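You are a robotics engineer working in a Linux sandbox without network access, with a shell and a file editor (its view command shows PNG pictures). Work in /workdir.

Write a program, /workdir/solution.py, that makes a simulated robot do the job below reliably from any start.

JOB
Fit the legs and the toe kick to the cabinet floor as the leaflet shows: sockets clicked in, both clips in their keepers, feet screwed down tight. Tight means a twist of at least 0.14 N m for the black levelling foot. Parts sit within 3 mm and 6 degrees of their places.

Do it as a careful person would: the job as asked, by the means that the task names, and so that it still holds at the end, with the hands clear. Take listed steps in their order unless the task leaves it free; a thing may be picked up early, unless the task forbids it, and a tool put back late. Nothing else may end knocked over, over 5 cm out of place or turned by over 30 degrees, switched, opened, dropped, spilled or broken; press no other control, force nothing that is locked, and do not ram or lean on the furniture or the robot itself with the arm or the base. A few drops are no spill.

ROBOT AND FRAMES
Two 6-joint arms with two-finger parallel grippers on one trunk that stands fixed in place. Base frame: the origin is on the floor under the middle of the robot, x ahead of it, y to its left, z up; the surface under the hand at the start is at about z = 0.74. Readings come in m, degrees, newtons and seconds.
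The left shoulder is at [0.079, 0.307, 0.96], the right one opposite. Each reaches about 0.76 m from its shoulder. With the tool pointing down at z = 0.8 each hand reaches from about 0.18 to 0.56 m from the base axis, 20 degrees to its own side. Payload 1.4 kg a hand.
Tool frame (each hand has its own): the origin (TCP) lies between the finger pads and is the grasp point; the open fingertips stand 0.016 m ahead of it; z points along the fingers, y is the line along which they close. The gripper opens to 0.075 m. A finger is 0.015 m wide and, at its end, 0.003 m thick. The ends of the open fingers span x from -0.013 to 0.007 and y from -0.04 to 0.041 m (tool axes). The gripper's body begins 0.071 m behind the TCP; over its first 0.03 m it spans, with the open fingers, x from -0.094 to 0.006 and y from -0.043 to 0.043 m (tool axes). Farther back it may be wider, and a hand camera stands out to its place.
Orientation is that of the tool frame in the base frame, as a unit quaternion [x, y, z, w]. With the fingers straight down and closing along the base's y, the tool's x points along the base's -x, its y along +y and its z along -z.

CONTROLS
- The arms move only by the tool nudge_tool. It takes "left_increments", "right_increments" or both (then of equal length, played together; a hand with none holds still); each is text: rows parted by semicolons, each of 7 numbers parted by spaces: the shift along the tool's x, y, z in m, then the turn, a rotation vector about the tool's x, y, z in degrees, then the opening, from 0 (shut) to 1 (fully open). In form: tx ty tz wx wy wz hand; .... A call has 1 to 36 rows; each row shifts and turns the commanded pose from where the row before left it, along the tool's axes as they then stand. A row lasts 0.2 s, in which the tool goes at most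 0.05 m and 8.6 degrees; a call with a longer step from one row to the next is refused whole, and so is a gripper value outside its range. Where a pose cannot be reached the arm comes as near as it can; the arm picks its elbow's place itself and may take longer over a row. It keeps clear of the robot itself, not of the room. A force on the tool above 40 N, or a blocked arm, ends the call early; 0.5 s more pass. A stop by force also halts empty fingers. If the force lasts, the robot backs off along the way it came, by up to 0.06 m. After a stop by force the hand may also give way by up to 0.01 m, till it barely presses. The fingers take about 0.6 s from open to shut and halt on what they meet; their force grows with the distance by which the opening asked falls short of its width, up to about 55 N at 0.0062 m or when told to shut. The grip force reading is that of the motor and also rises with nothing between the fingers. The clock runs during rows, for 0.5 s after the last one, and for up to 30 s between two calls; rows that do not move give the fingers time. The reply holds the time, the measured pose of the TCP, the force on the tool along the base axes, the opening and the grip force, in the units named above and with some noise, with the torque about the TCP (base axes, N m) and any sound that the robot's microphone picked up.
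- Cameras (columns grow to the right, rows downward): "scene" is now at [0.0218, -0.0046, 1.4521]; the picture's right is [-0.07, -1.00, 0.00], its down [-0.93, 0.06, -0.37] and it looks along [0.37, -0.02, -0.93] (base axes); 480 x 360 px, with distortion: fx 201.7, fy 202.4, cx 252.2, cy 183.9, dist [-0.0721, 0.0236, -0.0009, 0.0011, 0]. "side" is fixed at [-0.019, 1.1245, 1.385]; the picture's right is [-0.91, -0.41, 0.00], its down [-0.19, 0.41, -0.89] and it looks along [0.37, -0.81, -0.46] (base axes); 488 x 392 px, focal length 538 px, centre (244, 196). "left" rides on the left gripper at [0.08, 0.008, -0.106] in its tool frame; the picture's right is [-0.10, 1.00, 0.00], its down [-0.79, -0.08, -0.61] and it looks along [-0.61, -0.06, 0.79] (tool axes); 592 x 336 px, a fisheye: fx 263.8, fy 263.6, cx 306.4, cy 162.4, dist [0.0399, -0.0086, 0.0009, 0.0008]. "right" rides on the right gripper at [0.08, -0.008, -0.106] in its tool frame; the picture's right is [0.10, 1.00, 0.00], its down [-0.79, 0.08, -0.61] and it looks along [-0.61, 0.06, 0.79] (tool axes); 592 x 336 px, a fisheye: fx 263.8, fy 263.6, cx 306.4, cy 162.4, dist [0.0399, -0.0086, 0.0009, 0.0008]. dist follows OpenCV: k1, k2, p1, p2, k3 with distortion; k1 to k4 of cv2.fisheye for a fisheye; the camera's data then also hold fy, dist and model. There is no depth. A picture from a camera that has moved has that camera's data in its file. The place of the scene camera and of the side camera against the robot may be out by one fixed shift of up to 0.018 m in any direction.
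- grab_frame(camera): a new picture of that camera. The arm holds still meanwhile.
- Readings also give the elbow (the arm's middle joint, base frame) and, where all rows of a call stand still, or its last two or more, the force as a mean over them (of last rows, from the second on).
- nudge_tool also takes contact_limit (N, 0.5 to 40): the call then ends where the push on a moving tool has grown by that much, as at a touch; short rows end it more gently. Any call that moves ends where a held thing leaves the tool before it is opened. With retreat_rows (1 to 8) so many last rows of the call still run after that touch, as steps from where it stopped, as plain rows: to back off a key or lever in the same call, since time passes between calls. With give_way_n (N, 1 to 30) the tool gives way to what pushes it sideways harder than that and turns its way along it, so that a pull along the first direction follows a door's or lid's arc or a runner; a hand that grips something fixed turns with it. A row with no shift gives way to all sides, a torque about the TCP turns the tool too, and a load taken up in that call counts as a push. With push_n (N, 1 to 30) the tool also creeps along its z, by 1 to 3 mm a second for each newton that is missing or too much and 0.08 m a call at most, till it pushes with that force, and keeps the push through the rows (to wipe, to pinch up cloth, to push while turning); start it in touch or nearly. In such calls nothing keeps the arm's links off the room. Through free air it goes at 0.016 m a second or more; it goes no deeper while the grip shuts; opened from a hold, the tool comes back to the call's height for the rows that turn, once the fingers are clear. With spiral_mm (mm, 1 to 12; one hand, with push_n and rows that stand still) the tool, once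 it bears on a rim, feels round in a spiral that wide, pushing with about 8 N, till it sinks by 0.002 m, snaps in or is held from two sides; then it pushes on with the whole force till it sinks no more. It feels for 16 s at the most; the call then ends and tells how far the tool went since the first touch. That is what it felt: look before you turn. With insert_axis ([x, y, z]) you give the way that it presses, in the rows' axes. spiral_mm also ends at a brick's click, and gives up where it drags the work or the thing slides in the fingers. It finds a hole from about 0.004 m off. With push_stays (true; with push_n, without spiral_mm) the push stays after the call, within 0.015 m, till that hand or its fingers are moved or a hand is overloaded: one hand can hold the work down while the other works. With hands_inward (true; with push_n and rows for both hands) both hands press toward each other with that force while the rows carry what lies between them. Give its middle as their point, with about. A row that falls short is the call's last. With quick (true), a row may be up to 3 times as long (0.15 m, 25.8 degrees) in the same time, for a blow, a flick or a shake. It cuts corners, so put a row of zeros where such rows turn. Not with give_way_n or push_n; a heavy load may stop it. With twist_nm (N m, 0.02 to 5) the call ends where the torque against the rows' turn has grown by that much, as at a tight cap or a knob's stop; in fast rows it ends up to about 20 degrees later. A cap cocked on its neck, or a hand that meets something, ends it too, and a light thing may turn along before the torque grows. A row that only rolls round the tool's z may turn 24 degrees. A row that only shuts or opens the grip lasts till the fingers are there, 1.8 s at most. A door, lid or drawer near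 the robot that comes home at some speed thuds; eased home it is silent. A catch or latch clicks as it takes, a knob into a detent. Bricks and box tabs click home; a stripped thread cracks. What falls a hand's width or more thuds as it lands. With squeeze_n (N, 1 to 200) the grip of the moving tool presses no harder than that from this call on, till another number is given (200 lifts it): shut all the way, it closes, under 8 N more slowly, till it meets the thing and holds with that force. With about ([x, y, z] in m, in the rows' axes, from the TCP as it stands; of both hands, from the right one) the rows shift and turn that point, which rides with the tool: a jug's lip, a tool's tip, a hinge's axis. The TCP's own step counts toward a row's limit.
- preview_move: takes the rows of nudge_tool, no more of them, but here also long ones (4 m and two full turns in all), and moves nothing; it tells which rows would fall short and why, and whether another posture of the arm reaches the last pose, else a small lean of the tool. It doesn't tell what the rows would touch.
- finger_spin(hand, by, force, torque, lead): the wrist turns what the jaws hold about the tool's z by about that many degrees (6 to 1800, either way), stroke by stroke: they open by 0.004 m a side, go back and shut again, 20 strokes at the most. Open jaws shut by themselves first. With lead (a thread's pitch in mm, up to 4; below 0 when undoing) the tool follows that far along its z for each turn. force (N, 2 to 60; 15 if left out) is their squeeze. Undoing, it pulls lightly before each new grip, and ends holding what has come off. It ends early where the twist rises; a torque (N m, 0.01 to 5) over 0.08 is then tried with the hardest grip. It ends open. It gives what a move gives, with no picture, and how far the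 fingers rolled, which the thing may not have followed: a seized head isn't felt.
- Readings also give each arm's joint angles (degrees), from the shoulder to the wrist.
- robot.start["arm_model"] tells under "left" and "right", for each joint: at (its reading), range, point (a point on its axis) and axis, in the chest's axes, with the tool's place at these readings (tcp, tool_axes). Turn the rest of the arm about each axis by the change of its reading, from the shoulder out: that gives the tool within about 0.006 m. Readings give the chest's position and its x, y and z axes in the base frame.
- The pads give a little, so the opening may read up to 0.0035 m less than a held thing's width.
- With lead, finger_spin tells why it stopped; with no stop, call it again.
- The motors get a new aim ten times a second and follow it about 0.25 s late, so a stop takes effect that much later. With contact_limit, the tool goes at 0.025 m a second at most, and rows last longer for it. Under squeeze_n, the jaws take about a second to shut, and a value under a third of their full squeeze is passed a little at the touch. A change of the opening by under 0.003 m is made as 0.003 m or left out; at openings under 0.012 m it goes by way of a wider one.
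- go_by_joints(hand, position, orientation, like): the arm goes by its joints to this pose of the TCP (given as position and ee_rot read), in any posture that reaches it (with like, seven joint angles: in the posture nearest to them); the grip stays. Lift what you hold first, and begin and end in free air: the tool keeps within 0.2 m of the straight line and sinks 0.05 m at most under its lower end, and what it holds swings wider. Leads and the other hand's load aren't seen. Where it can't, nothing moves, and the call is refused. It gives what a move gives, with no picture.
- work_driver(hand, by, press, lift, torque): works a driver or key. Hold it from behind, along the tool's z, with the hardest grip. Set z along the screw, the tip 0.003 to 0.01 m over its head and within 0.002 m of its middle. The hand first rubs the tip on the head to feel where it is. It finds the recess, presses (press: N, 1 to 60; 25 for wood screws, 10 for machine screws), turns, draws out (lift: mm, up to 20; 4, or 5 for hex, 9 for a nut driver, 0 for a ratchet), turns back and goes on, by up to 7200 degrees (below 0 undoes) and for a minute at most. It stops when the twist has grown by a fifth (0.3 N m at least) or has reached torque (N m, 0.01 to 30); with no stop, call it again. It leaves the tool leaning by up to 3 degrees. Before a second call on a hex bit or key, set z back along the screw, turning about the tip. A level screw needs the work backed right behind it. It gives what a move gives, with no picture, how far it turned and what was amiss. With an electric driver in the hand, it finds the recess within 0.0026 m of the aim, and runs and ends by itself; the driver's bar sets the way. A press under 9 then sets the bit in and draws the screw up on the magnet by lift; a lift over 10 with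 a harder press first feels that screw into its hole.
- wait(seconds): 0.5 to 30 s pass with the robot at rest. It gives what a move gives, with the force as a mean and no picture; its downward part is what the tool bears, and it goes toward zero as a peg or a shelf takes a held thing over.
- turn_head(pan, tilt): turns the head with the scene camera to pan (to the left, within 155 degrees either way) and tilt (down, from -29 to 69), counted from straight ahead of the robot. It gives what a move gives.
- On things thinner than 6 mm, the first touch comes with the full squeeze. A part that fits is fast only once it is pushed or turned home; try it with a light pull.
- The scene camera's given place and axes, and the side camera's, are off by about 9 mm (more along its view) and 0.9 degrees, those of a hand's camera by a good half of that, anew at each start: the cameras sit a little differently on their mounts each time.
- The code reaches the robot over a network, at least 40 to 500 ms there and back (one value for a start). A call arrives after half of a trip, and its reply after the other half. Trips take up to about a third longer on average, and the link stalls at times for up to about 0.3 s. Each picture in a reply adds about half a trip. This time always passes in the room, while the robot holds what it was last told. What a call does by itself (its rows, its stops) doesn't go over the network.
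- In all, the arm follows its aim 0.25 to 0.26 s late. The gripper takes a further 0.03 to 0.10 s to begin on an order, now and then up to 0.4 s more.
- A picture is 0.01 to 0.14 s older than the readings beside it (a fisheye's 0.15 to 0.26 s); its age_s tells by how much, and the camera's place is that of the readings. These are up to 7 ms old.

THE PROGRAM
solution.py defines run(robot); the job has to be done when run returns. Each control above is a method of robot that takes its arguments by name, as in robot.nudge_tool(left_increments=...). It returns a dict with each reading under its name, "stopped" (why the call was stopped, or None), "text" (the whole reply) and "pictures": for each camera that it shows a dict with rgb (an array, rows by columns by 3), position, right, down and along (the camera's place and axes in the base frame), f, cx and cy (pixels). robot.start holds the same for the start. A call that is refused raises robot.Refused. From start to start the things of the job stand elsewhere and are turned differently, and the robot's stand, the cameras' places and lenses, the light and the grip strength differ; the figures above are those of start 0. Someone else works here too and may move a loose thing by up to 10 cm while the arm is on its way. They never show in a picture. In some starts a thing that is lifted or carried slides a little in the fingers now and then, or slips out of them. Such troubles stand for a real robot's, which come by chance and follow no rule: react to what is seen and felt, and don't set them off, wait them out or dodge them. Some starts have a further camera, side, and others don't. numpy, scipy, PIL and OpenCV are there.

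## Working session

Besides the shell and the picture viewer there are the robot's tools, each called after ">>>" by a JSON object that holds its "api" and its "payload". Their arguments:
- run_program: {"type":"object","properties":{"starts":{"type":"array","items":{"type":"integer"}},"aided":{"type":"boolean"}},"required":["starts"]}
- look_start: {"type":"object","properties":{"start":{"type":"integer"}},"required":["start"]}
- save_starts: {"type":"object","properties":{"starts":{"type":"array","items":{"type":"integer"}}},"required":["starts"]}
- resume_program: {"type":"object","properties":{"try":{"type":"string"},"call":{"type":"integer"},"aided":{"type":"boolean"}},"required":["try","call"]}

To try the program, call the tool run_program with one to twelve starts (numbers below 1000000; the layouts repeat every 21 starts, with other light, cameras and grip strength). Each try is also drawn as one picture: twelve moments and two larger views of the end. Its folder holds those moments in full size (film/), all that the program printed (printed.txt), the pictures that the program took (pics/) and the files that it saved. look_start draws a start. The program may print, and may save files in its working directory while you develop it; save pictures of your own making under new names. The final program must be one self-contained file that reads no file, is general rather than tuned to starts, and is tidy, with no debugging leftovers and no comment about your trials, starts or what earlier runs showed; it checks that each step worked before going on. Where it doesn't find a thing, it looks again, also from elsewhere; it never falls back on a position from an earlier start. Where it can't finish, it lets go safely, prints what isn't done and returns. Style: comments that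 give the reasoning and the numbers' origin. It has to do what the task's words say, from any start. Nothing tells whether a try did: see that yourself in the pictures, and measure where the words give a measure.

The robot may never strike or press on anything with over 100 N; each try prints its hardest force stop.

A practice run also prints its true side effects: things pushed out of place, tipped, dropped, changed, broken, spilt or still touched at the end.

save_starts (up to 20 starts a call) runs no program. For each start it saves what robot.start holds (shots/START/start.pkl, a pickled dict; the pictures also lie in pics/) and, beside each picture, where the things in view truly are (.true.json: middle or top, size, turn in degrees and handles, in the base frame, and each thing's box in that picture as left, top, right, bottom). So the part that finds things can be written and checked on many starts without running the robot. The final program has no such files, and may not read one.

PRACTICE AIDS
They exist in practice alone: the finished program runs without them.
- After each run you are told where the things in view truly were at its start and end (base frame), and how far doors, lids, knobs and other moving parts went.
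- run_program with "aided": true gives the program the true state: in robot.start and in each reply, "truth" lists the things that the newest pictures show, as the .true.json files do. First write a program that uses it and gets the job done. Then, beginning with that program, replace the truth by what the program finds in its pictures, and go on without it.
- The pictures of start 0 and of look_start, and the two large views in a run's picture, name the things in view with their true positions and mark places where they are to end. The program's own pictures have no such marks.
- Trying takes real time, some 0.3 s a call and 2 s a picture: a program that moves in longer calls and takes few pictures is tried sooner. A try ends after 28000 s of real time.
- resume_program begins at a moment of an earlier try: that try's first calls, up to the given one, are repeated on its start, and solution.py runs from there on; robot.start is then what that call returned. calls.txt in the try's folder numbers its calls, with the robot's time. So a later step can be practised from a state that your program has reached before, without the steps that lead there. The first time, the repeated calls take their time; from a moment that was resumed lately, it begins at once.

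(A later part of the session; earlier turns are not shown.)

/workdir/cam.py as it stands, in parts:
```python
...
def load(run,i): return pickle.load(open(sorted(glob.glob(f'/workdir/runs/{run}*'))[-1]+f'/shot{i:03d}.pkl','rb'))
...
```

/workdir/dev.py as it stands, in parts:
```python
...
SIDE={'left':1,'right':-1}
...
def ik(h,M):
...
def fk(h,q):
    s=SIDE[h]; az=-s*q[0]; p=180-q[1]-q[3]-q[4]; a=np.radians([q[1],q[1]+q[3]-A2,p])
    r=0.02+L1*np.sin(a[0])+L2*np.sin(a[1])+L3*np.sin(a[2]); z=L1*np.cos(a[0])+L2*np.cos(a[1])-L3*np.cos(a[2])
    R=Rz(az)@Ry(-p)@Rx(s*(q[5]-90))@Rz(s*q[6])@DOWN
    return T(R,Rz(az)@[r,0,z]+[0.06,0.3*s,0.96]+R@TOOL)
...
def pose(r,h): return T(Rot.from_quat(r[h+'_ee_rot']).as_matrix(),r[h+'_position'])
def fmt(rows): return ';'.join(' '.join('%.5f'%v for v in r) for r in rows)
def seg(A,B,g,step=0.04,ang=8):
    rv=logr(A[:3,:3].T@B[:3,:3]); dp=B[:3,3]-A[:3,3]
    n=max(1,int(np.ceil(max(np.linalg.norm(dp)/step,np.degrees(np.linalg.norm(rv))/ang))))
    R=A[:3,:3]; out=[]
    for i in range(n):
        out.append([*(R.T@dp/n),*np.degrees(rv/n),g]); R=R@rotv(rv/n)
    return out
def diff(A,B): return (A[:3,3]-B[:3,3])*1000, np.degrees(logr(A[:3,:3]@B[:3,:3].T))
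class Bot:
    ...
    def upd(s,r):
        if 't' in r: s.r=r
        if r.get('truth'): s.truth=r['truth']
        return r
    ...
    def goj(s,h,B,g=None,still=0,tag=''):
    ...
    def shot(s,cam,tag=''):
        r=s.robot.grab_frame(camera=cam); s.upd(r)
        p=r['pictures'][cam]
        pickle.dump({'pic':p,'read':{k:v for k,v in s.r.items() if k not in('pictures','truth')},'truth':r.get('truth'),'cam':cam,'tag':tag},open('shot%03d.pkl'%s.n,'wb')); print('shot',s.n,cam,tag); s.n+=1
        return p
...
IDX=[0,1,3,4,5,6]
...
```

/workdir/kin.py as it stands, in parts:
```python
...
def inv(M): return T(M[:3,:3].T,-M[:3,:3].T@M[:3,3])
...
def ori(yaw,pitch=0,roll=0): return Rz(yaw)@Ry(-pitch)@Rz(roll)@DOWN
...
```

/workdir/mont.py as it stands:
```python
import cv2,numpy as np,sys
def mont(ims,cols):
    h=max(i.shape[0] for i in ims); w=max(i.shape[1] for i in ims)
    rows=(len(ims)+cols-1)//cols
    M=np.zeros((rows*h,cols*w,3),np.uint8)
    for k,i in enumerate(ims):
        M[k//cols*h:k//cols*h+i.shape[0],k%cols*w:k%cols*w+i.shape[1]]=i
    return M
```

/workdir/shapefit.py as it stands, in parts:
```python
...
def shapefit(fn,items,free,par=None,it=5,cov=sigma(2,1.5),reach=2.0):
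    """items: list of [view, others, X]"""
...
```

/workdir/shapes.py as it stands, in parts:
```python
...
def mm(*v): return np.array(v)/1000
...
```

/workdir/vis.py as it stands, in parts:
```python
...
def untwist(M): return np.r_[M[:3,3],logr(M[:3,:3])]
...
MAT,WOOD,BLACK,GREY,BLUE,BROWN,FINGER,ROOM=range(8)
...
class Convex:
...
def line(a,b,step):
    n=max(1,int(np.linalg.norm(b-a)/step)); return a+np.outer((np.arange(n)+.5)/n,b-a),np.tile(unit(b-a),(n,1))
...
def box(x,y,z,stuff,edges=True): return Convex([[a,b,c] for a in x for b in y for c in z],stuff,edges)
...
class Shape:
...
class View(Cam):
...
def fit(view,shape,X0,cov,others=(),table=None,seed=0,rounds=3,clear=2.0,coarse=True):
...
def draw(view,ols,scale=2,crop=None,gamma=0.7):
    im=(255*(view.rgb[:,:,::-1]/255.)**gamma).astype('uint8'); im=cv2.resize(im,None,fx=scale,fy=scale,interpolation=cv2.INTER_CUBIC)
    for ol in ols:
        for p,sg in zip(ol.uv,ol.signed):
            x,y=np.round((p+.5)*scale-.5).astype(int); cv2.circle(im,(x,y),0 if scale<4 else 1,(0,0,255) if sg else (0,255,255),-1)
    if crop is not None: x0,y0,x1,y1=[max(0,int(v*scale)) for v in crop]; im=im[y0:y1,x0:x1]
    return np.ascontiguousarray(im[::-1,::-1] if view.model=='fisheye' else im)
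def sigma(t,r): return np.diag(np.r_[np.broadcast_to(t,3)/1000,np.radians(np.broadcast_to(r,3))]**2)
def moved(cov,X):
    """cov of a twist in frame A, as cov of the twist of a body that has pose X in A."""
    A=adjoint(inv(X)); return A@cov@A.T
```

```bash
cd /workdir && cat >> shapes.py <<'E'
def finger_solids(s,g,xf0=4,xf1=10,xb0=-1,xb1=-8,zb1=9,xb2=-52,t0=3,t1=6.5,z1=-21,t2=22,z2=-55,zt=16,t3=22):
    fx=lambda z:xf0+(xf1-xf0)*(zt-z)/(zt+62); bx=lambda z:xb1+(xb2-xb1)*(zb1-z)/(zb1+52)
    def ring(z,xb,t): return [[x,s*(g+y),z] for x in(fx(z),xb) for y in(0,t)]
    tb=t0+(t1-t0)*(zt-zb1)/(zt-z1)
    return [Convex(mm(*ring(zt,xb0,t0),*ring(zb1,xb1,tb),*ring(z1,bx(z1),t1)),FINGER),Convex(mm(*ring(z1,bx(z1),t1),*ring(z2,bx(z2),t2),*ring(-67,bx(-67),t3)),FINGER)]
def hand_shape(g=37.5,xf0=4,xf1=10,xb0=-1,xb1=-8,zb1=9,xb2=-52,t0=3,t1=6.5,z1=-21,t2=22,z2=-55,zt=16,t3=22):
    a=dict(locals()); del a['g']
    return Shape(finger_solids(1,g,**a)+finger_solids(-1,g,**a))
E
cat > t9.py <<'E'
from shapefit import *
from cam import load
from dev import pose
ROOT=Shape([box(mm(-94,14),mm(-66,66),mm(-130,-66),FINGER,False)])
L=[]
for st in range(24):
    S=pickle.load(open(f'shots/{st}/start.pkl','rb'))
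    for h in('left','right'): L.append((S['pictures'][h],pose(S,h)))
par={k:v.default for k,v in inspect.signature(hand_shape).parameters.items()}
free=['xf0','xf1','xb0','xb1','zb1','xb2','t0','t1','z1','t2','z2','t3']
for outer in range(3):
    items=[]; E=[]; sh=hand_shape(**par)
    for p,P in L:
        v=View(p); X0=inv(v.M)@P; B=[(ROOT,X0)]
        r=max([fit(v,sh,X0,moved(sigma(4,0.4),X0),B,None,seed=s,rounds=3,clear=8) for s in range(2)],key=lambda r:r['support'])
        if r['quality']>0.35: items.append([v,B,r['X']]); E.append(untwist(X0@inv(r['X'])))
    E=np.array(E); print(len(E),'mount mean',E.mean(0)*1000,'sd',E.std(0)*1000)
    par,ols=shapefit(hand_shape,items[::2],free,par,it=4,cov=sigma(2,0.3))
cv2.imwrite('tmp/a.png',mont([draw(v,[ol],2.2,[100,110,520,336],0.5) for v,ol in ols[:6]],2))
E
time OMP_NUM_THREADS=1 python3 t9.py
```

```text
48 mount mean [-0.7228  2.414  -2.4713 -5.1717 -0.4033  0.4724] sd [3.2313 2.6871 5.8503 7.2404 4.4355 5.1554]
hand_shape q 0.642 {'g': 37.5, 'xf0': 3.19, 'xf1': 10.32, 'xb0': 3.0, 'xb1': -11.92, 'zb1': 8.28, 'xb2': -51.24, 't0': 3.06, 't1': 6.68, 'z1': -16.22, 't2': 20.22, 'z2': -58.47, 'zt': 16, 't3': 20.26} sd [0.3337 0.3148 0.3402 0.3831 0.3052 0.3606 0.146  0.0837 0.2187 0.0958 0.2627 0.1064]
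48 mount mean [-0.8119  1.7266 -0.7996 -6.0673  0.2737  1.4345] sd [2.9321 2.8504 5.9272 5.2271 4.0319 6.9504]
hand_shape q 0.690 {'g': 37.5, 'xf0': 2.83, 'xf1': 10.89, 'xb0': 3.26, 'xb1': -11.41, 'zb1': 10.8, 'xb2': -52.87, 't0': 3.62, 't1': 6.53, 'z1': -14.06, 't2': 19.85, 'z2': -58.7, 'zt': 16, 't3': 18.96} sd [0.1615 0.1165 0.2307 0.2356 0.2772 0.2399 0.1436 0.0831 0.2216 0.0731 0.1976 0.0961]
48 mount mean [-0.8091  1.5746  0.43   -0.2985  0.1724  1.276 ] sd [2.9797 2.7873 5.9633 5.7136 7.438  5.4375]
hand_shape q 0.693 {'g': 37.5, 'xf0': 2.81, 'xf1': 10.95, 'xb0': 3.5, 'xb1': -10.49, 'zb1': 12.14, 'xb2': -53.61, 't0': 3.37, 't1': 6.53, 'z1': -13.39, 't2': 19.74, 'z2': -58.55, 'zt': 16, 't3': 18.82} sd [0.327  0.3126 0.3127 0.3653 0.2493 0.3659 0.0816 0.0832 0.2181 0.0717 0.2004 0.1017]
real	1m35.547s
user	1m33.276s
sys	0m2.135s
```

View /workdir/tmp/a.png

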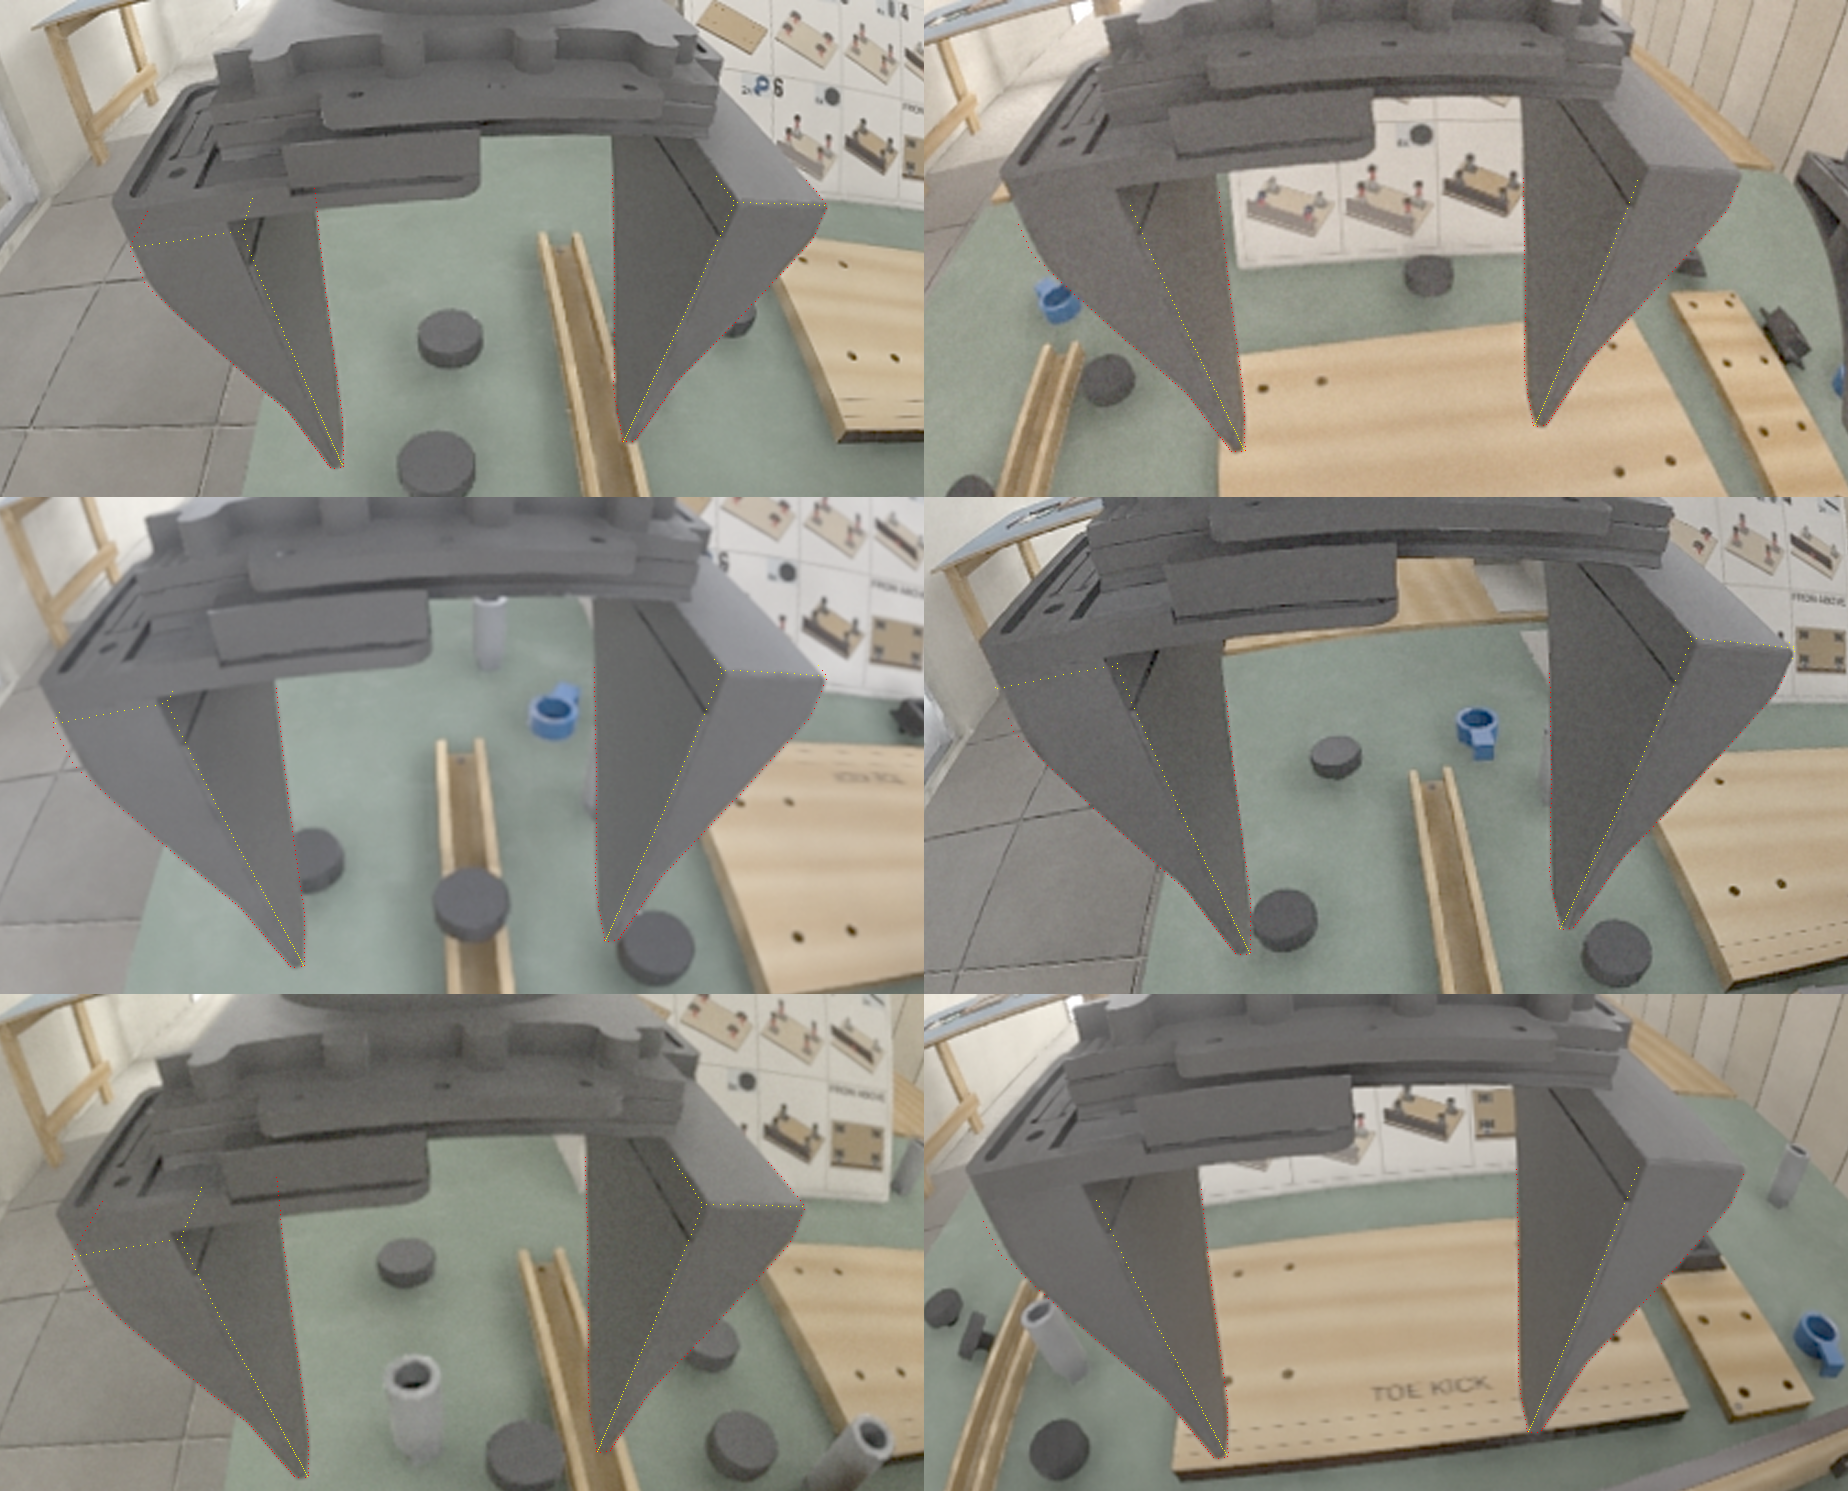

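```bash
cd /workdir && cat > solution.py <<'E'
import sys; sys.path.insert(0,'/workdir')
from dev import *
import dev,builtins
def run(robot):
    b=Bot(robot); b.rep=lambda *a,**k:None; L=[]
    for h in SIDE: b.goj(h,T(ori(60*SIDE[h],0),[0.16,0.52*SIDE[h],1.0]))
    robot.turn_head(pan=0,tilt=62); b.shot('scene','survey')
    h='right'
    for k,M in enumerate([T(ori(20,25),[0.5,-0.12,0.9]),T(ori(0,0),[0.33,-0.25,0.93])]):
        b.goj(h,M,still=2); q0=ik(h,M); scale=np.array([.1,.1,0,.15,.25,.25,.3])
        for a in [0]+list(range(1,9))+list(range(7,-9,-1))+[-8,-8]+[-4,0,4,8,0,-8,0]:
            qc=q0+a*scale; B=fk(h,qc); r=b.upd(robot.nudge_tool(right_increments=fmt(seg(b.cmd[h],B,1)))); b.cmd[h]=B
            L.append((k,a,qc,{k:v for k,v in r.items() if k not in('pictures','truth')}))
        r=robot.wait(seconds=3); L.append((k,99,qc,{k:v for k,v in r.items() if k not in('pictures','truth')}))
    pickle.dump(L,open('L.pkl','wb'))
E
python3 - <<'E'
import json,glob,numpy as np
R={}
for st in range(21):
    T={}
    for f in glob.glob(f'/workdir/shots/{st}/pics/*.true.json'):
        for t in json.load(open(f))['things']: T[(t['name'],tuple(t['centre']))]=t
    for (n,c),t in T.items(): R.setdefault(n,[]).append(c)
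    print(st,len(T),end='; ')
for n,c in R.items(): print(n,len(c),np.min(c,0),np.max(c,0))
E
```

```text
0 16; 1 16; 2 16; 3 16; 4 16; 5 16; 6 16; 7 16; 8 16; 9 16; 10 16; 11 16; 12 16; 13 16; 14 16; 15 16; 16 16; 17 16; 18 16; 19 16; 20 16; cabinet floor panel 21 [ 0.403 -0.081  0.749] [0.541 0.102 0.749]
grey cabinet leg 84 [ 0.196 -0.528  0.779] [0.736 0.587 0.779]
blue toe kick clip 42 [ 0.278 -0.528  0.75 ] [0.804 0.552 0.75 ]
brown toe kick board 21 [ 0.188 -0.136  0.782] [0.332 0.145 0.782]
black leg socket 84 [ 0.208 -0.592  0.756] [ 0.793 -0.024  0.759]
black levelling foot 84 [0.193 0.06  0.755] [0.726 0.578 0.76 ]
```

>>> {"api": "run_program", "payload": {"starts": [2,14]}}

```text
start 2: the program ran to its end; ended at 77 s after 76 calls; force stops 0; side effects: none; picture: runs/008_start2/film.png
truly, at the start (base frame, m): cabinet floor panel middle [0.414, 0.094, 0.749], turned 90.0 degrees; grey cabinet leg middle [0.682, 0.429, 0.779], turned -175.0 degrees; grey cabinet leg middle [0.472, 0.36, 0.779], turned -69.0 degrees; grey cabinet leg middle [0.424, -0.32, 0.779], turned 102.0 degrees; grey cabinet leg middle [0.488, -0.42, 0.779], turned 33.0 degrees; blue toe kick clip middle [0.587, 0.375, 0.75], turned 59.0 degrees; blue toe kick clip middle [0.653, -0.342, 0.75], turned 116.0 degrees; brown toe kick board middle [0.217, 0.145, 0.782], turned -80.0 degrees; black leg socket middle [0.321, -0.304, 0.756], turned -179.0 degrees; black levelling foot middle [0.334, 0.355, 0.755], turned -46.0 degrees; black leg socket middle [0.227, -0.268, 0.756], turned 96.0 degrees; black levelling foot middle [0.419, 0.575, 0.755], turned -105.0 degrees; black leg socket middle [0.208, -0.102, 0.756], turned 68.0 degrees; black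 levelling foot middle [0.247, 0.508, 0.757], turned -140.0 degrees; black leg socket middle [0.584, -0.051, 0.756], turned -82.0 degrees; black levelling foot middle [0.372, 0.467, 0.76], turned -162.0 degrees
truly, at the end (base frame, m): cabinet floor panel middle [0.414, 0.094, 0.749], turned 90.0 degrees; grey cabinet leg middle [0.682, 0.429, 0.779], turned -175.0 degrees; grey cabinet leg middle [0.472, 0.36, 0.779], turned -69.0 degrees; grey cabinet leg middle [0.424, -0.32, 0.779], turned 102.0 degrees; grey cabinet leg middle [0.488, -0.42, 0.779], turned 33.0 degrees; blue toe kick clip middle [0.587, 0.375, 0.75], turned 59.0 degrees; blue toe kick clip middle [0.653, -0.342, 0.75], turned 116.0 degrees; brown toe kick board middle [0.217, 0.145, 0.782], turned -80.0 degrees; black leg socket middle [0.321, -0.304, 0.756], turned -179.0 degrees; black levelling foot middle [0.334, 0.355, 0.755], turned -46.0 degrees; black leg socket middle [0.227, -0.268, 0.756], turned 96.0 degrees; black levelling foot middle [0.419, 0.575, 0.755], turned -105.0 degrees; black leg socket middle [0.208, -0.102, 0.756], turned 68.0 degrees; black levelling foot middle [0.247, 0.508, 0.757], turned -140.0 degrees; black leg socket middle [0.584, -0.051, 0.756], turned -82.0 degrees; black levelling foot middle [0.372, 0.467, 0.76], turned -162.0 degrees
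shot 0 scene survey

start 14: the program ran to its end; ended at 74 s after 76 calls; force stops 0; side effects: none; picture: runs/008_start14/film.png
truly, at the start (base frame, m): cabinet floor panel middle [0.525, 0.102, 0.749], turned 85.0 degrees; grey cabinet leg middle [0.599, 0.424, 0.779], turned -3.0 degrees; grey cabinet leg middle [0.626, 0.346, 0.779], turned -67.0 degrees; grey cabinet leg middle [0.312, -0.148, 0.779], turned 110.0 degrees; grey cabinet leg middle [0.49, -0.349, 0.779], turned 51.0 degrees; blue toe kick clip middle [0.804, 0.373, 0.75], turned 98.0 degrees; blue toe kick clip middle [0.697, -0.261, 0.75], turned 129.0 degrees; brown toe kick board middle [0.319, 0.113, 0.782], turned -84.0 degrees; black leg socket middle [0.406, -0.33, 0.756], turned -36.0 degrees; black levelling foot middle [0.387, 0.352, 0.755], turned 163.0 degrees; black leg socket middle [0.781, -0.167, 0.756], turned -1.0 degrees; black levelling foot middle [0.557, 0.572, 0.755], turned 68.0 degrees; black leg socket middle [0.556, -0.393, 0.756], turned 94.0 degrees; black levelling foot middle [0.532, 0.367, 0.755], turned -141.0 degrees; black leg socket middle [0.595, -0.258, 0.758], turned 94.0 degrees; black levelling foot middle [0.406, 0.578, 0.755], turned 65.0 degrees
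truly, at the end (base frame, m): cabinet floor panel middle [0.525, 0.102, 0.749], turned 85.0 degrees; grey cabinet leg middle [0.599, 0.424, 0.779], turned -3.0 degrees; grey cabinet leg middle [0.626, 0.346, 0.779], turned -67.0 degrees; grey cabinet leg middle [0.312, -0.148, 0.779], turned 110.0 degrees; grey cabinet leg middle [0.49, -0.349, 0.779], turned 51.0 degrees; blue toe kick clip middle [0.804, 0.373, 0.75], turned 98.0 degrees; blue toe kick clip middle [0.697, -0.261, 0.75], turned 129.0 degrees; brown toe kick board middle [0.319, 0.113, 0.782], turned -84.0 degrees; black leg socket middle [0.406, -0.33, 0.756], turned -36.0 degrees; black levelling foot middle [0.387, 0.352, 0.755], turned 163.0 degrees; black leg socket middle [0.781, -0.167, 0.756], turned -1.0 degrees; black levelling foot middle [0.557, 0.572, 0.755], turned 68.0 degrees; black leg socket middle [0.556, -0.393, 0.756], turned 94.0 degrees; black levelling foot middle [0.532, 0.367, 0.755], turned -141.0 degrees; black leg socket middle [0.595, -0.258, 0.758], turned 94.0 degrees; black levelling foot middle [0.406, 0.578, 0.755], turned 65.0 degrees
shot 0 scene survey
```

```bash
cd /workdir && cat > t10.py <<'E'
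from dev import *
import cv2
im=np.full((900,1800,3),255,np.uint8)
for c,st in enumerate((2,14)):
    L=pickle.load(open(f'runs/008_start{st}/L.pkl','rb'))
    if c==0: print({k:v for k,v in L[3][3].items() if k.startswith(('right','t')) and k!='text'})
    for k in(0,1):
        D=[l for l in L if l[0]==k]; qc=np.array([l[2] for l in D]); q=np.array([l[3]['right_joint angles'] for l in D])
        for j,i in enumerate(IDX):
            o=np.array([j*300+150,(2*c+k)*225+112]); s=100/np.abs(qc[:,i]-qc[0,i]).max()
            P=np.c_[qc[:,i]-qc[0,i],-(q[:,i]-qc[0,i])]*s+o
            cv2.line(im,tuple(o+[-100,100]),tuple(o+[100,-100]),(200,200,200)); cv2.polylines(im,[P[:27].astype(np.int32)],False,(255,0,0),2);cv2.polylines(im,[P[26:].astype(np.int32)],False,(0,0,255))
            e=q[:,i]-qc[:,i]; cv2.putText(im,'J%d %.2f %.2f'%(i+1,e.min(),e.max()),tuple(o+[-140,-95]),0,0.5,(0,0,0))
cv2.imwrite('tmp/b.png',im)
E
python3 t10.py; python3 - <<'E'
import sys; sys.path.insert(0,'/workdir')
from cam import *; from mont import mont
cv2.imwrite('/workdir/tmp/a.png',mont([cv2.resize((255*(load(f'008_start{s}',0)['pic']['rgb'][:,:,::-1]/255.)**0.7).astype('uint8'),None,fx=2,fy=2,interpolation=cv2.INTER_CUBIC) for s in(2,14)],2))
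E
```

```text
{'t': 15.6, 'right_position': [0.4955, -0.1215, 0.897], 'right_ee_rot': [-0.168, 0.963, 0.034, 0.207], 'right_force': [-0.1, -0.7, 0.7], 'right_ft_torque': [0.01, -0.03, 0.01], 'right_gripper_width': 0.075, 'right_grasp_force': 0.2, 'right_joint angles': [22.6, 33.2, 0.0, 81.2, 41.4, 91.5, 2.5], 'right_elbow': [0.212, -0.2371, 1.1809], "right joints allow a turn about the tool's z of": [120.0, -120.0]}
```

View /workdir/tmp/b.png

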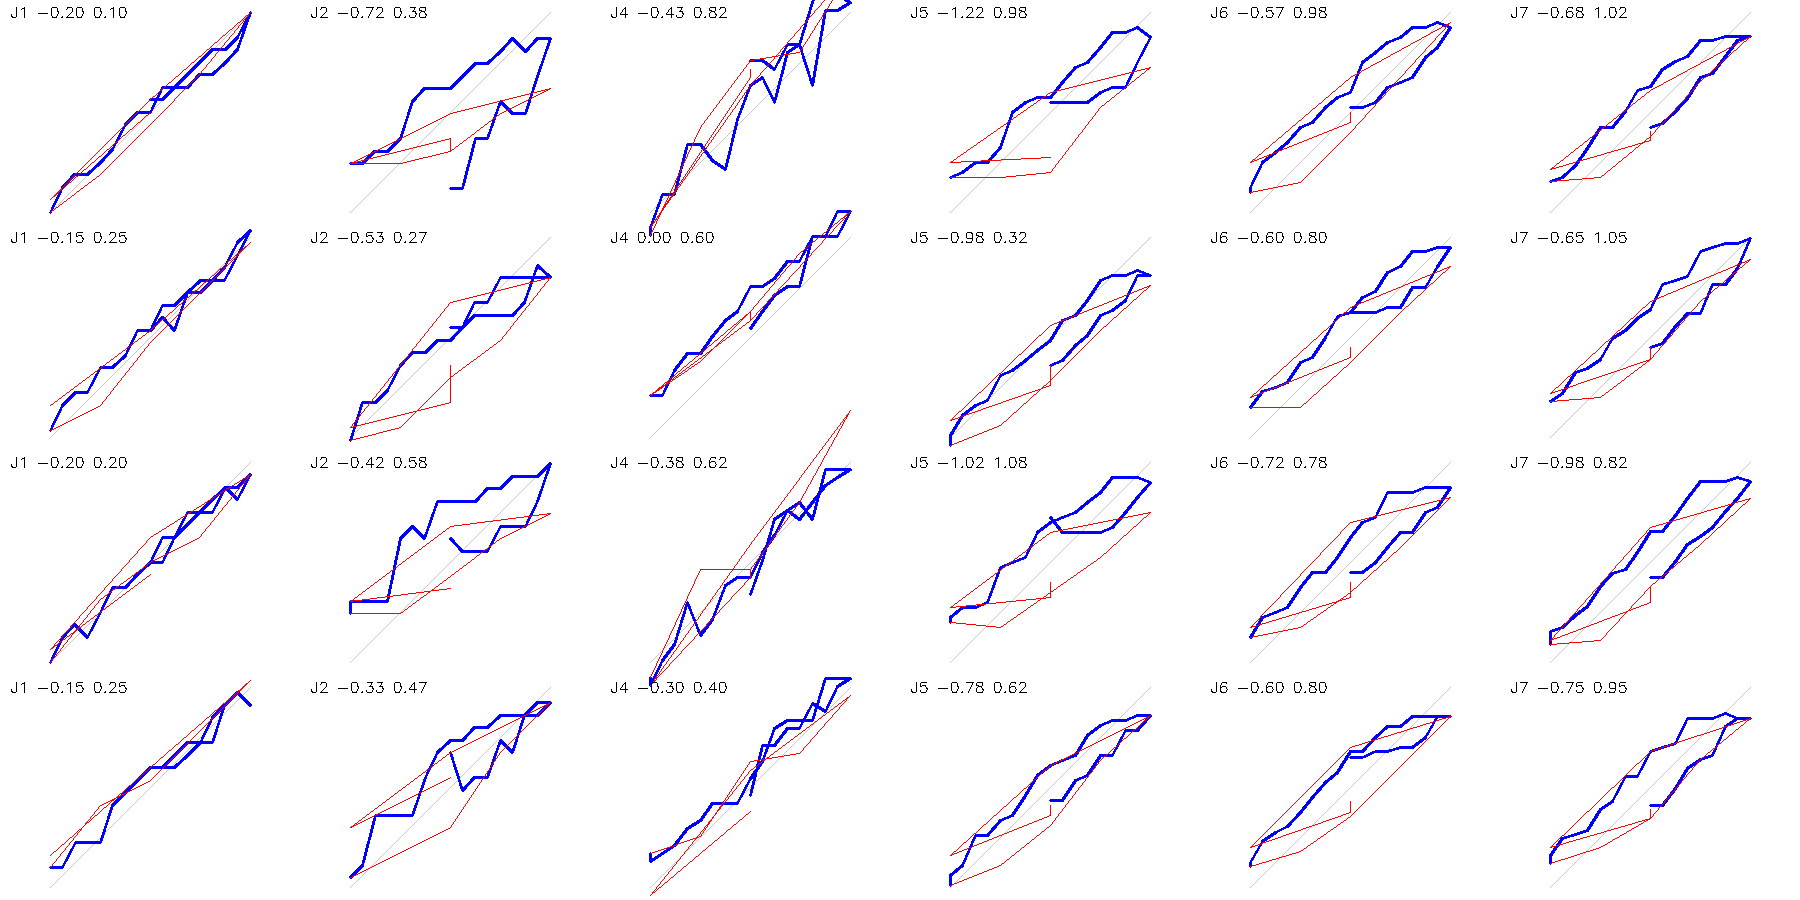

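View /workdir/tmp/a.png

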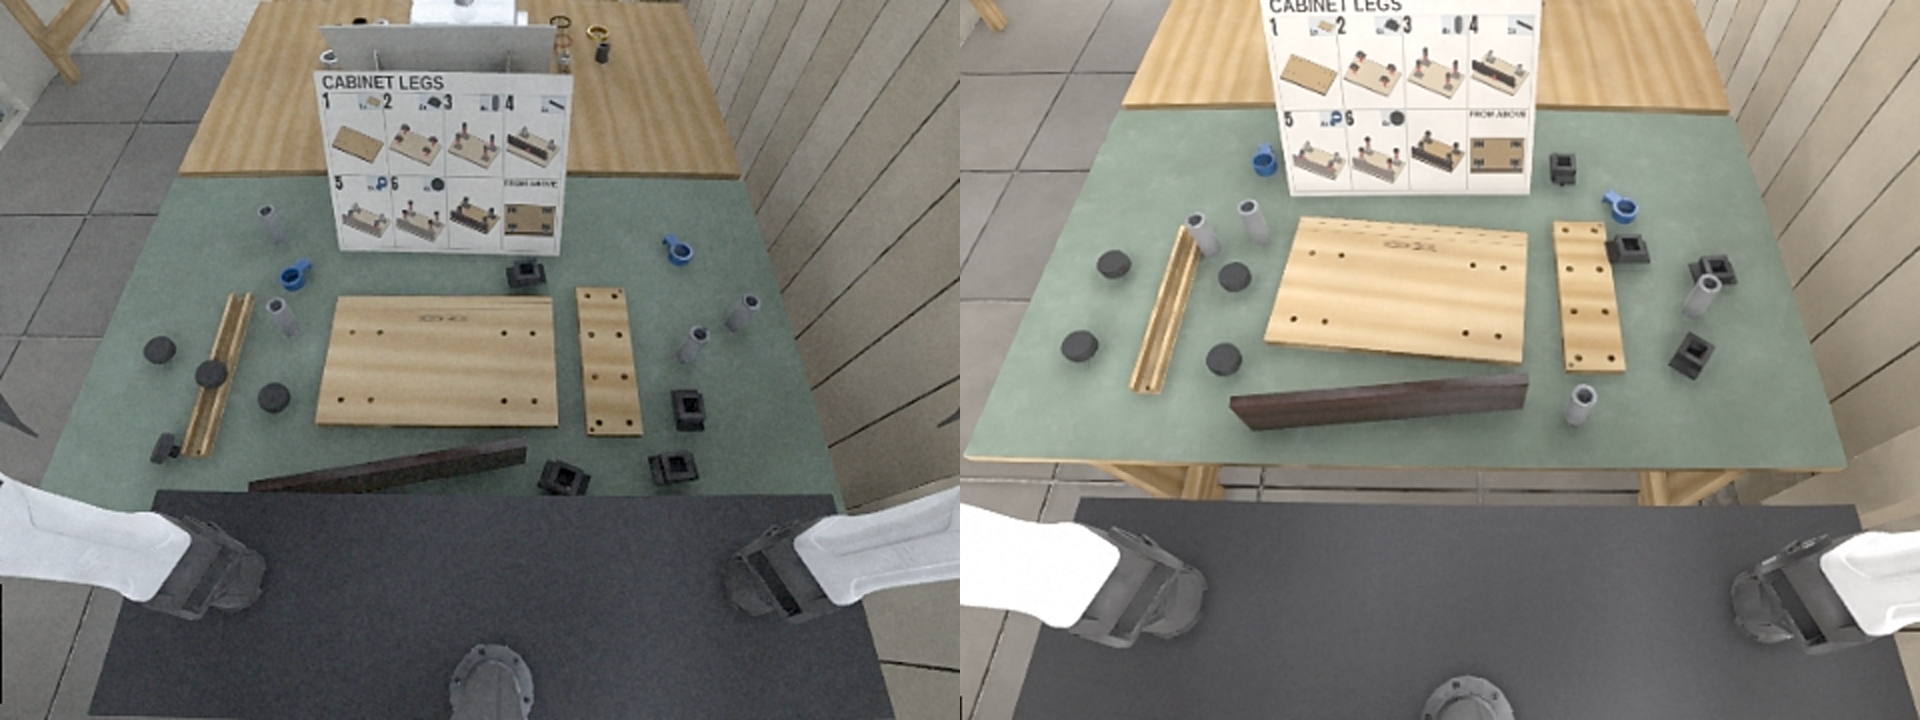

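```bash
cd /workdir && cat > t11.py <<'E'
from dev import *
np.set_printoptions(precision=1,suppress=True,linewidth=170)
L=pickle.load(open(f'runs/008_start2/L.pkl','rb'))
M0=fk('right',L[0][2])
for k,a,qc,r in L:
    if k: break
    C=fk('right',qc); P=pose(r,'right'); e=diff(P,C)
    print(a,r['t'],'cmd',diff(C,M0)[0],'err',e[0],e[1],'dq',(np.array(r['right_joint angles'])-qc)[IDX],r['right_force'])
E
python3 t11.py; tail -5 runs/008_start2/calls.txt; python3 -c "
import pickle;L=pickle.load(open('/workdir/runs/008_start2/L.pkl','rb'));print(L[5][3]['text'])"
```

```text
0 13.2 cmd [0. 0. 0.] err [-2.8 -1.2  1.4] [-0.3  0.1  0.4] dq [ 0.1 -0.6  0.6  0.2  0.1 -0.4] [-2.4, -0.2, 0.2]
1 14.0 cmd [-1.9 -0.4 -1.9] err [-1.3 -0.6  2.9] [ 0.  -0.3  0.6] dq [-0.  -0.7  0.5 -0.1 -0.2 -0.6] [-1.4, -1.1, 0.0]
2 14.8 cmd [-3.7 -0.8 -3.7] err [0.4 0.2 2.5] [ 0.2 -0.4  0.5] dq [-0.  -0.4  0.2 -0.3 -0.3 -0.6] [-1.7, -1.1, 1.2]
3 15.6 cmd [-5.6 -1.2 -5.5] err [ 1.1 -0.3  2.5] [ 0.4 -0.6  0.6] dq [-0.1 -0.5  0.4 -0.6 -0.3 -0.6] [-0.1, -0.7, 0.7]
4 16.4 cmd [-7.4 -1.7 -7.3] err [1.6 0.5 2.1] [ 0.5 -0.5  0.3] dq [-0.1 -0.3  0.2 -0.6 -0.4 -0.4] [-4.0, -1.4, 0.4]
5 17.2 cmd [-9.3 -2.1 -9.1] err [0.9 0.2 1.6] [ 0.6 -0.5  0.6] dq [-0.2 -0.5  0.6 -0.8 -0.6 -0.6] [1.0, -0.4, -0.4]
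6 18.1 cmd [-11.2  -2.6 -10.9] err [ 0.9 -0.3  1.2] [ 0.5 -0.6  0.4] dq [-0.2 -0.6  0.8 -1.  -0.4 -0.5] [-1.0, -1.2, -0.3]
7 18.9 cmd [-13.1  -3.  -12.6] err [1.9 0.  2.1] [ 0.6 -0.7  0.3] dq [-0.2 -0.4  0.4 -0.8 -0.5 -0.4] [-3.5, -2.4, -1.2]
8 19.6 cmd [-14.9  -3.5 -14.3] err [1.7 0.7 1.5] [ 0.4 -0.6  0.6] dq [-0.  -0.2  0.1 -0.5 -0.3 -0.6] [-2.8, -1.7, -0.9]
7 20.4 cmd [-13.1  -3.  -12.6] err [ 0.3 -1.   0.5] [-0.1 -0.1  0.2] dq [-0.1 -0.1  0.2 -0.1  0.  -0.3] [-2.7, -1.3, 0.6]
6 21.2 cmd [-11.2  -2.6 -10.9] err [-1.2 -1.7 -0.8] [-0.3  0.2 -0.1] dq [-0.1 -0.1  0.3  0.1  0.2  0. ] [1.5, 1.5, 1.1]
5 22.0 cmd [-9.3 -2.1 -9.1] err [ 1.3 -1.   1.6] [-0.2 -0.1 -0.4] dq [-0.   0.1 -0.4  0.3  0.4  0.2] [-5.0, -2.0, -1.1]
4 22.8 cmd [-7.4 -1.7 -7.3] err [-2.  -2.1 -1.9] [-0.4  0.4 -0.7] dq [-0.   0.1  0.2  0.3  0.5  0.5] [3.4, 0.7, -0.1]
3 23.8 cmd [-5.6 -1.2 -5.5] err [-1.7 -2.  -2. ] [-0.6  0.4 -0.7] dq [-0.   0.1  0.3  0.2  0.6  0.4] [-1.1, -0.1, -0.2]
2 24.7 cmd [-3.7 -0.8 -3.7] err [-0.6 -1.2 -0.9] [-0.5  0.3 -0.9] dq [-0.   0.2 -0.2  0.4  0.7  0.6] [2.0, 1.7, 1.1]
1 25.5 cmd [-1.9 -0.4 -1.9] err [-2.3 -1.5 -3.1] [-0.7  0.5 -0.8] dq [0.1 0.2 0.3 0.3 0.7 0.7] [3.6, 2.2, -0.6]
0 26.2 cmd [0. 0. 0.] err [-2.5 -2.  -4. ] [-0.5  0.7 -0.9] dq [-0.   0.2  0.3  0.3  0.4  0.6] [0.1, 0.7, -2.5]
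-1 27.0 cmd [1.8 0.4 1.9] err [-2.3 -1.7 -3.3] [-0.5  0.8 -1. ] dq [0.1 0.3 0.1 0.5 0.5 0.8] [-0.4, -0.3, -1.3]
-2 28.0 cmd [3.7 0.8 3.8] err [-1.1 -1.  -1.9] [-0.5  0.5 -0.7] dq [ 0.1  0.4 -0.4  0.7  0.6  0.6] [-1.0, 0.9, -1.5]
-3 28.8 cmd [5.5 1.2 5.7] err [-2.  -2.  -2.9] [-0.6  0.7 -0.6] dq [-0.   0.4 -0.1  0.7  0.5  0.5] [3.2, 2.6, -0.4]
-4 29.6 cmd [7.3 1.5 7.6] err [-1.8 -1.8 -2.9] [-0.5  0.5 -1. ] dq [-0.   0.2  0.2  0.3  0.7  0.8] [4.0, 3.3, 0.3]
-5 30.4 cmd [9.2 1.9 9.6] err [-2.4 -1.9 -3.4] [-0.5  0.6 -0.7] dq [-0.   0.2  0.4  0.2  0.6  0.6] [0.8, 0.3, -1.3]
-6 31.2 cmd [11.   2.2 11.6] err [-1.5 -1.4 -2.5] [-0.6  0.5 -0.8] dq [ 0.1  0.3 -0.1  0.5  0.7  0.5] [-2.3, 0.0, -0.9]
-7 32.0 cmd [12.8  2.6 13.6] err [-2.5 -1.5 -3.6] [-0.8  0.7 -0.7] dq [0.1 0.3 0.1 0.5 0.7 0.5] [2.1, 1.0, -0.5]
-8 32.8 cmd [14.6  2.9 15.6] err [-1.8 -1.3 -3. ] [-0.3  0.7 -0.9] dq [-0.   0.4 -0.2  0.7  0.5  0.7] [-0.1, -0.1, -1.2]
-8 33.5 cmd [14.6  2.9 15.6] err [-1.7 -1.2 -2.9] [-0.3  0.7 -0.9] dq [-0.   0.4 -0.3  0.7  0.4  0.7] [-0.9, 0.3, -0.4]
-8 34.3 cmd [14.6  2.9 15.6] err [-1.7 -1.2 -2.8] [-0.3  0.7 -0.9] dq [-0.   0.4 -0.3  0.7  0.4  0.7] [-0.1, -0.2, -0.8]
-4 35.1 cmd [7.3 1.5 7.6] err [-0.6 -0.2 -1.6] [0.2 0.1 0.4] dq [-0.1 -0.   0.4 -0.3 -0.4 -0.4] [4.4, -0.4, 0.8]
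0 36.1 cmd [0. 0. 0.] err [2.  0.4 0.2] [ 0.3 -0.7  0.6] dq [-0.1 -0.3  0.6 -1.2 -0.4 -0.6] [2.1, -0.1, 0.3]
4 36.9 cmd [-7.4 -1.7 -7.3] err [3.7 1.1 3.7] [ 0.5 -1.1  0.5] dq [-0.1 -0.4  0.1 -0.9 -0.3 -0.5] [-1.3, 0.2, 1.8]
8 37.7 cmd [-14.9  -3.5 -14.3] err [2.6 1.3 3.2] [ 0.5 -1.1  0.5] dq [-0.  -0.6  0.5 -1.1 -0.2 -0.6] [0.0, -0.8, 1.3]
0 38.6 cmd [0. 0. 0.] err [-2.6 -2.2 -2.2] [-0.7  0.5 -0.7] dq [ 0.1 -0.   0.3  0.4  0.7  0.5] [0.8, 0.8, -0.2]
-8 39.4 cmd [14.6  2.9 15.6] err [-2.9 -2.8 -3.9] [-0.8  1.  -1.3] dq [ 0.1  0.4 -0.2  1.   1.   1. ] [0.1, 0.1, -2.0]
0 40.1 cmd [0. 0. 0.] err [1.9 0.7 0.7] [ 0.2 -0.8  0.7] dq [-0.  -0.2  0.4 -0.9 -0.2 -0.7] [2.2, 0.2, -0.3]
99 43.7 cmd [0. 0. 0.] err [1.6 0.3 0.3] [ 0.1 -0.7  0.4] dq [-0.  -0.3  0.5 -0.9 -0.  -0.5] [1.4, 0.9, -0.6]
72 71.0 s nudge_tool
73 71.8 s nudge_tool
74 72.6 s nudge_tool
75 73.4 s nudge_tool
76 77.0 s wait
t: 17.2
left_position: [0.1589, 0.5211, 1.0006]
left_ee_rot: [-0.496, 0.868, 0.001, -0.002]
left_force: [0.7, 1.0, 0.2]
left_ft_torque: [0.0, 0.04, -0.06]
left_gripper_width: 0.075
left_grasp_force: 0.1
left_joint angles: [-64.8, 3.2, 0.0, 96.7, 80.2, 90.2, -5.3]
left_elbow: [0.075, 0.3311, 1.224]
right_position: [0.4916, -0.1219, 0.8925]
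right_ee_rot: [-0.164, 0.966, 0.031, 0.199]
right_force: [1.0, -0.4, -0.4]
right_ft_torque: [0.02, 0.01, 0.06]
right_gripper_width: 0.075
right_grasp_force: 0.1
right_joint angles: [22.7, 33.4, 0.0, 81.7, 41.7, 91.7, 3.1]
right_elbow: [0.2129, -0.2359, 1.1802]
right joints allow a turn about the tool's z of: [110.0, -120.0]
chest position: [0.0001, -0.0001, 0.96]
chest axes: [[1.0, 0.0, 0.0], [0.0, 1.0, 0.0], [0.0, 0.0, 1.0]]
head pan, tilt: [0.0, 62.0]
```

```bash
cd /workdir && python3 - <<'E'
import pickle,cv2,numpy as np
from mont import mont
ims=[]
for st in range(24):
    S=pickle.load(open(f'shots/{st}/start.pkl','rb')); im=S['pictures']['scene']['rgb'][:230,40:440,::-1]; ims.append(np.ascontiguousarray(im))
    cv2.putText(ims[-1],str(st),(5,20),0,0.7,(0,255,255),2)
cv2.imwrite('tmp/a.png',mont(ims,4))
E
```

```text
(no output)
```

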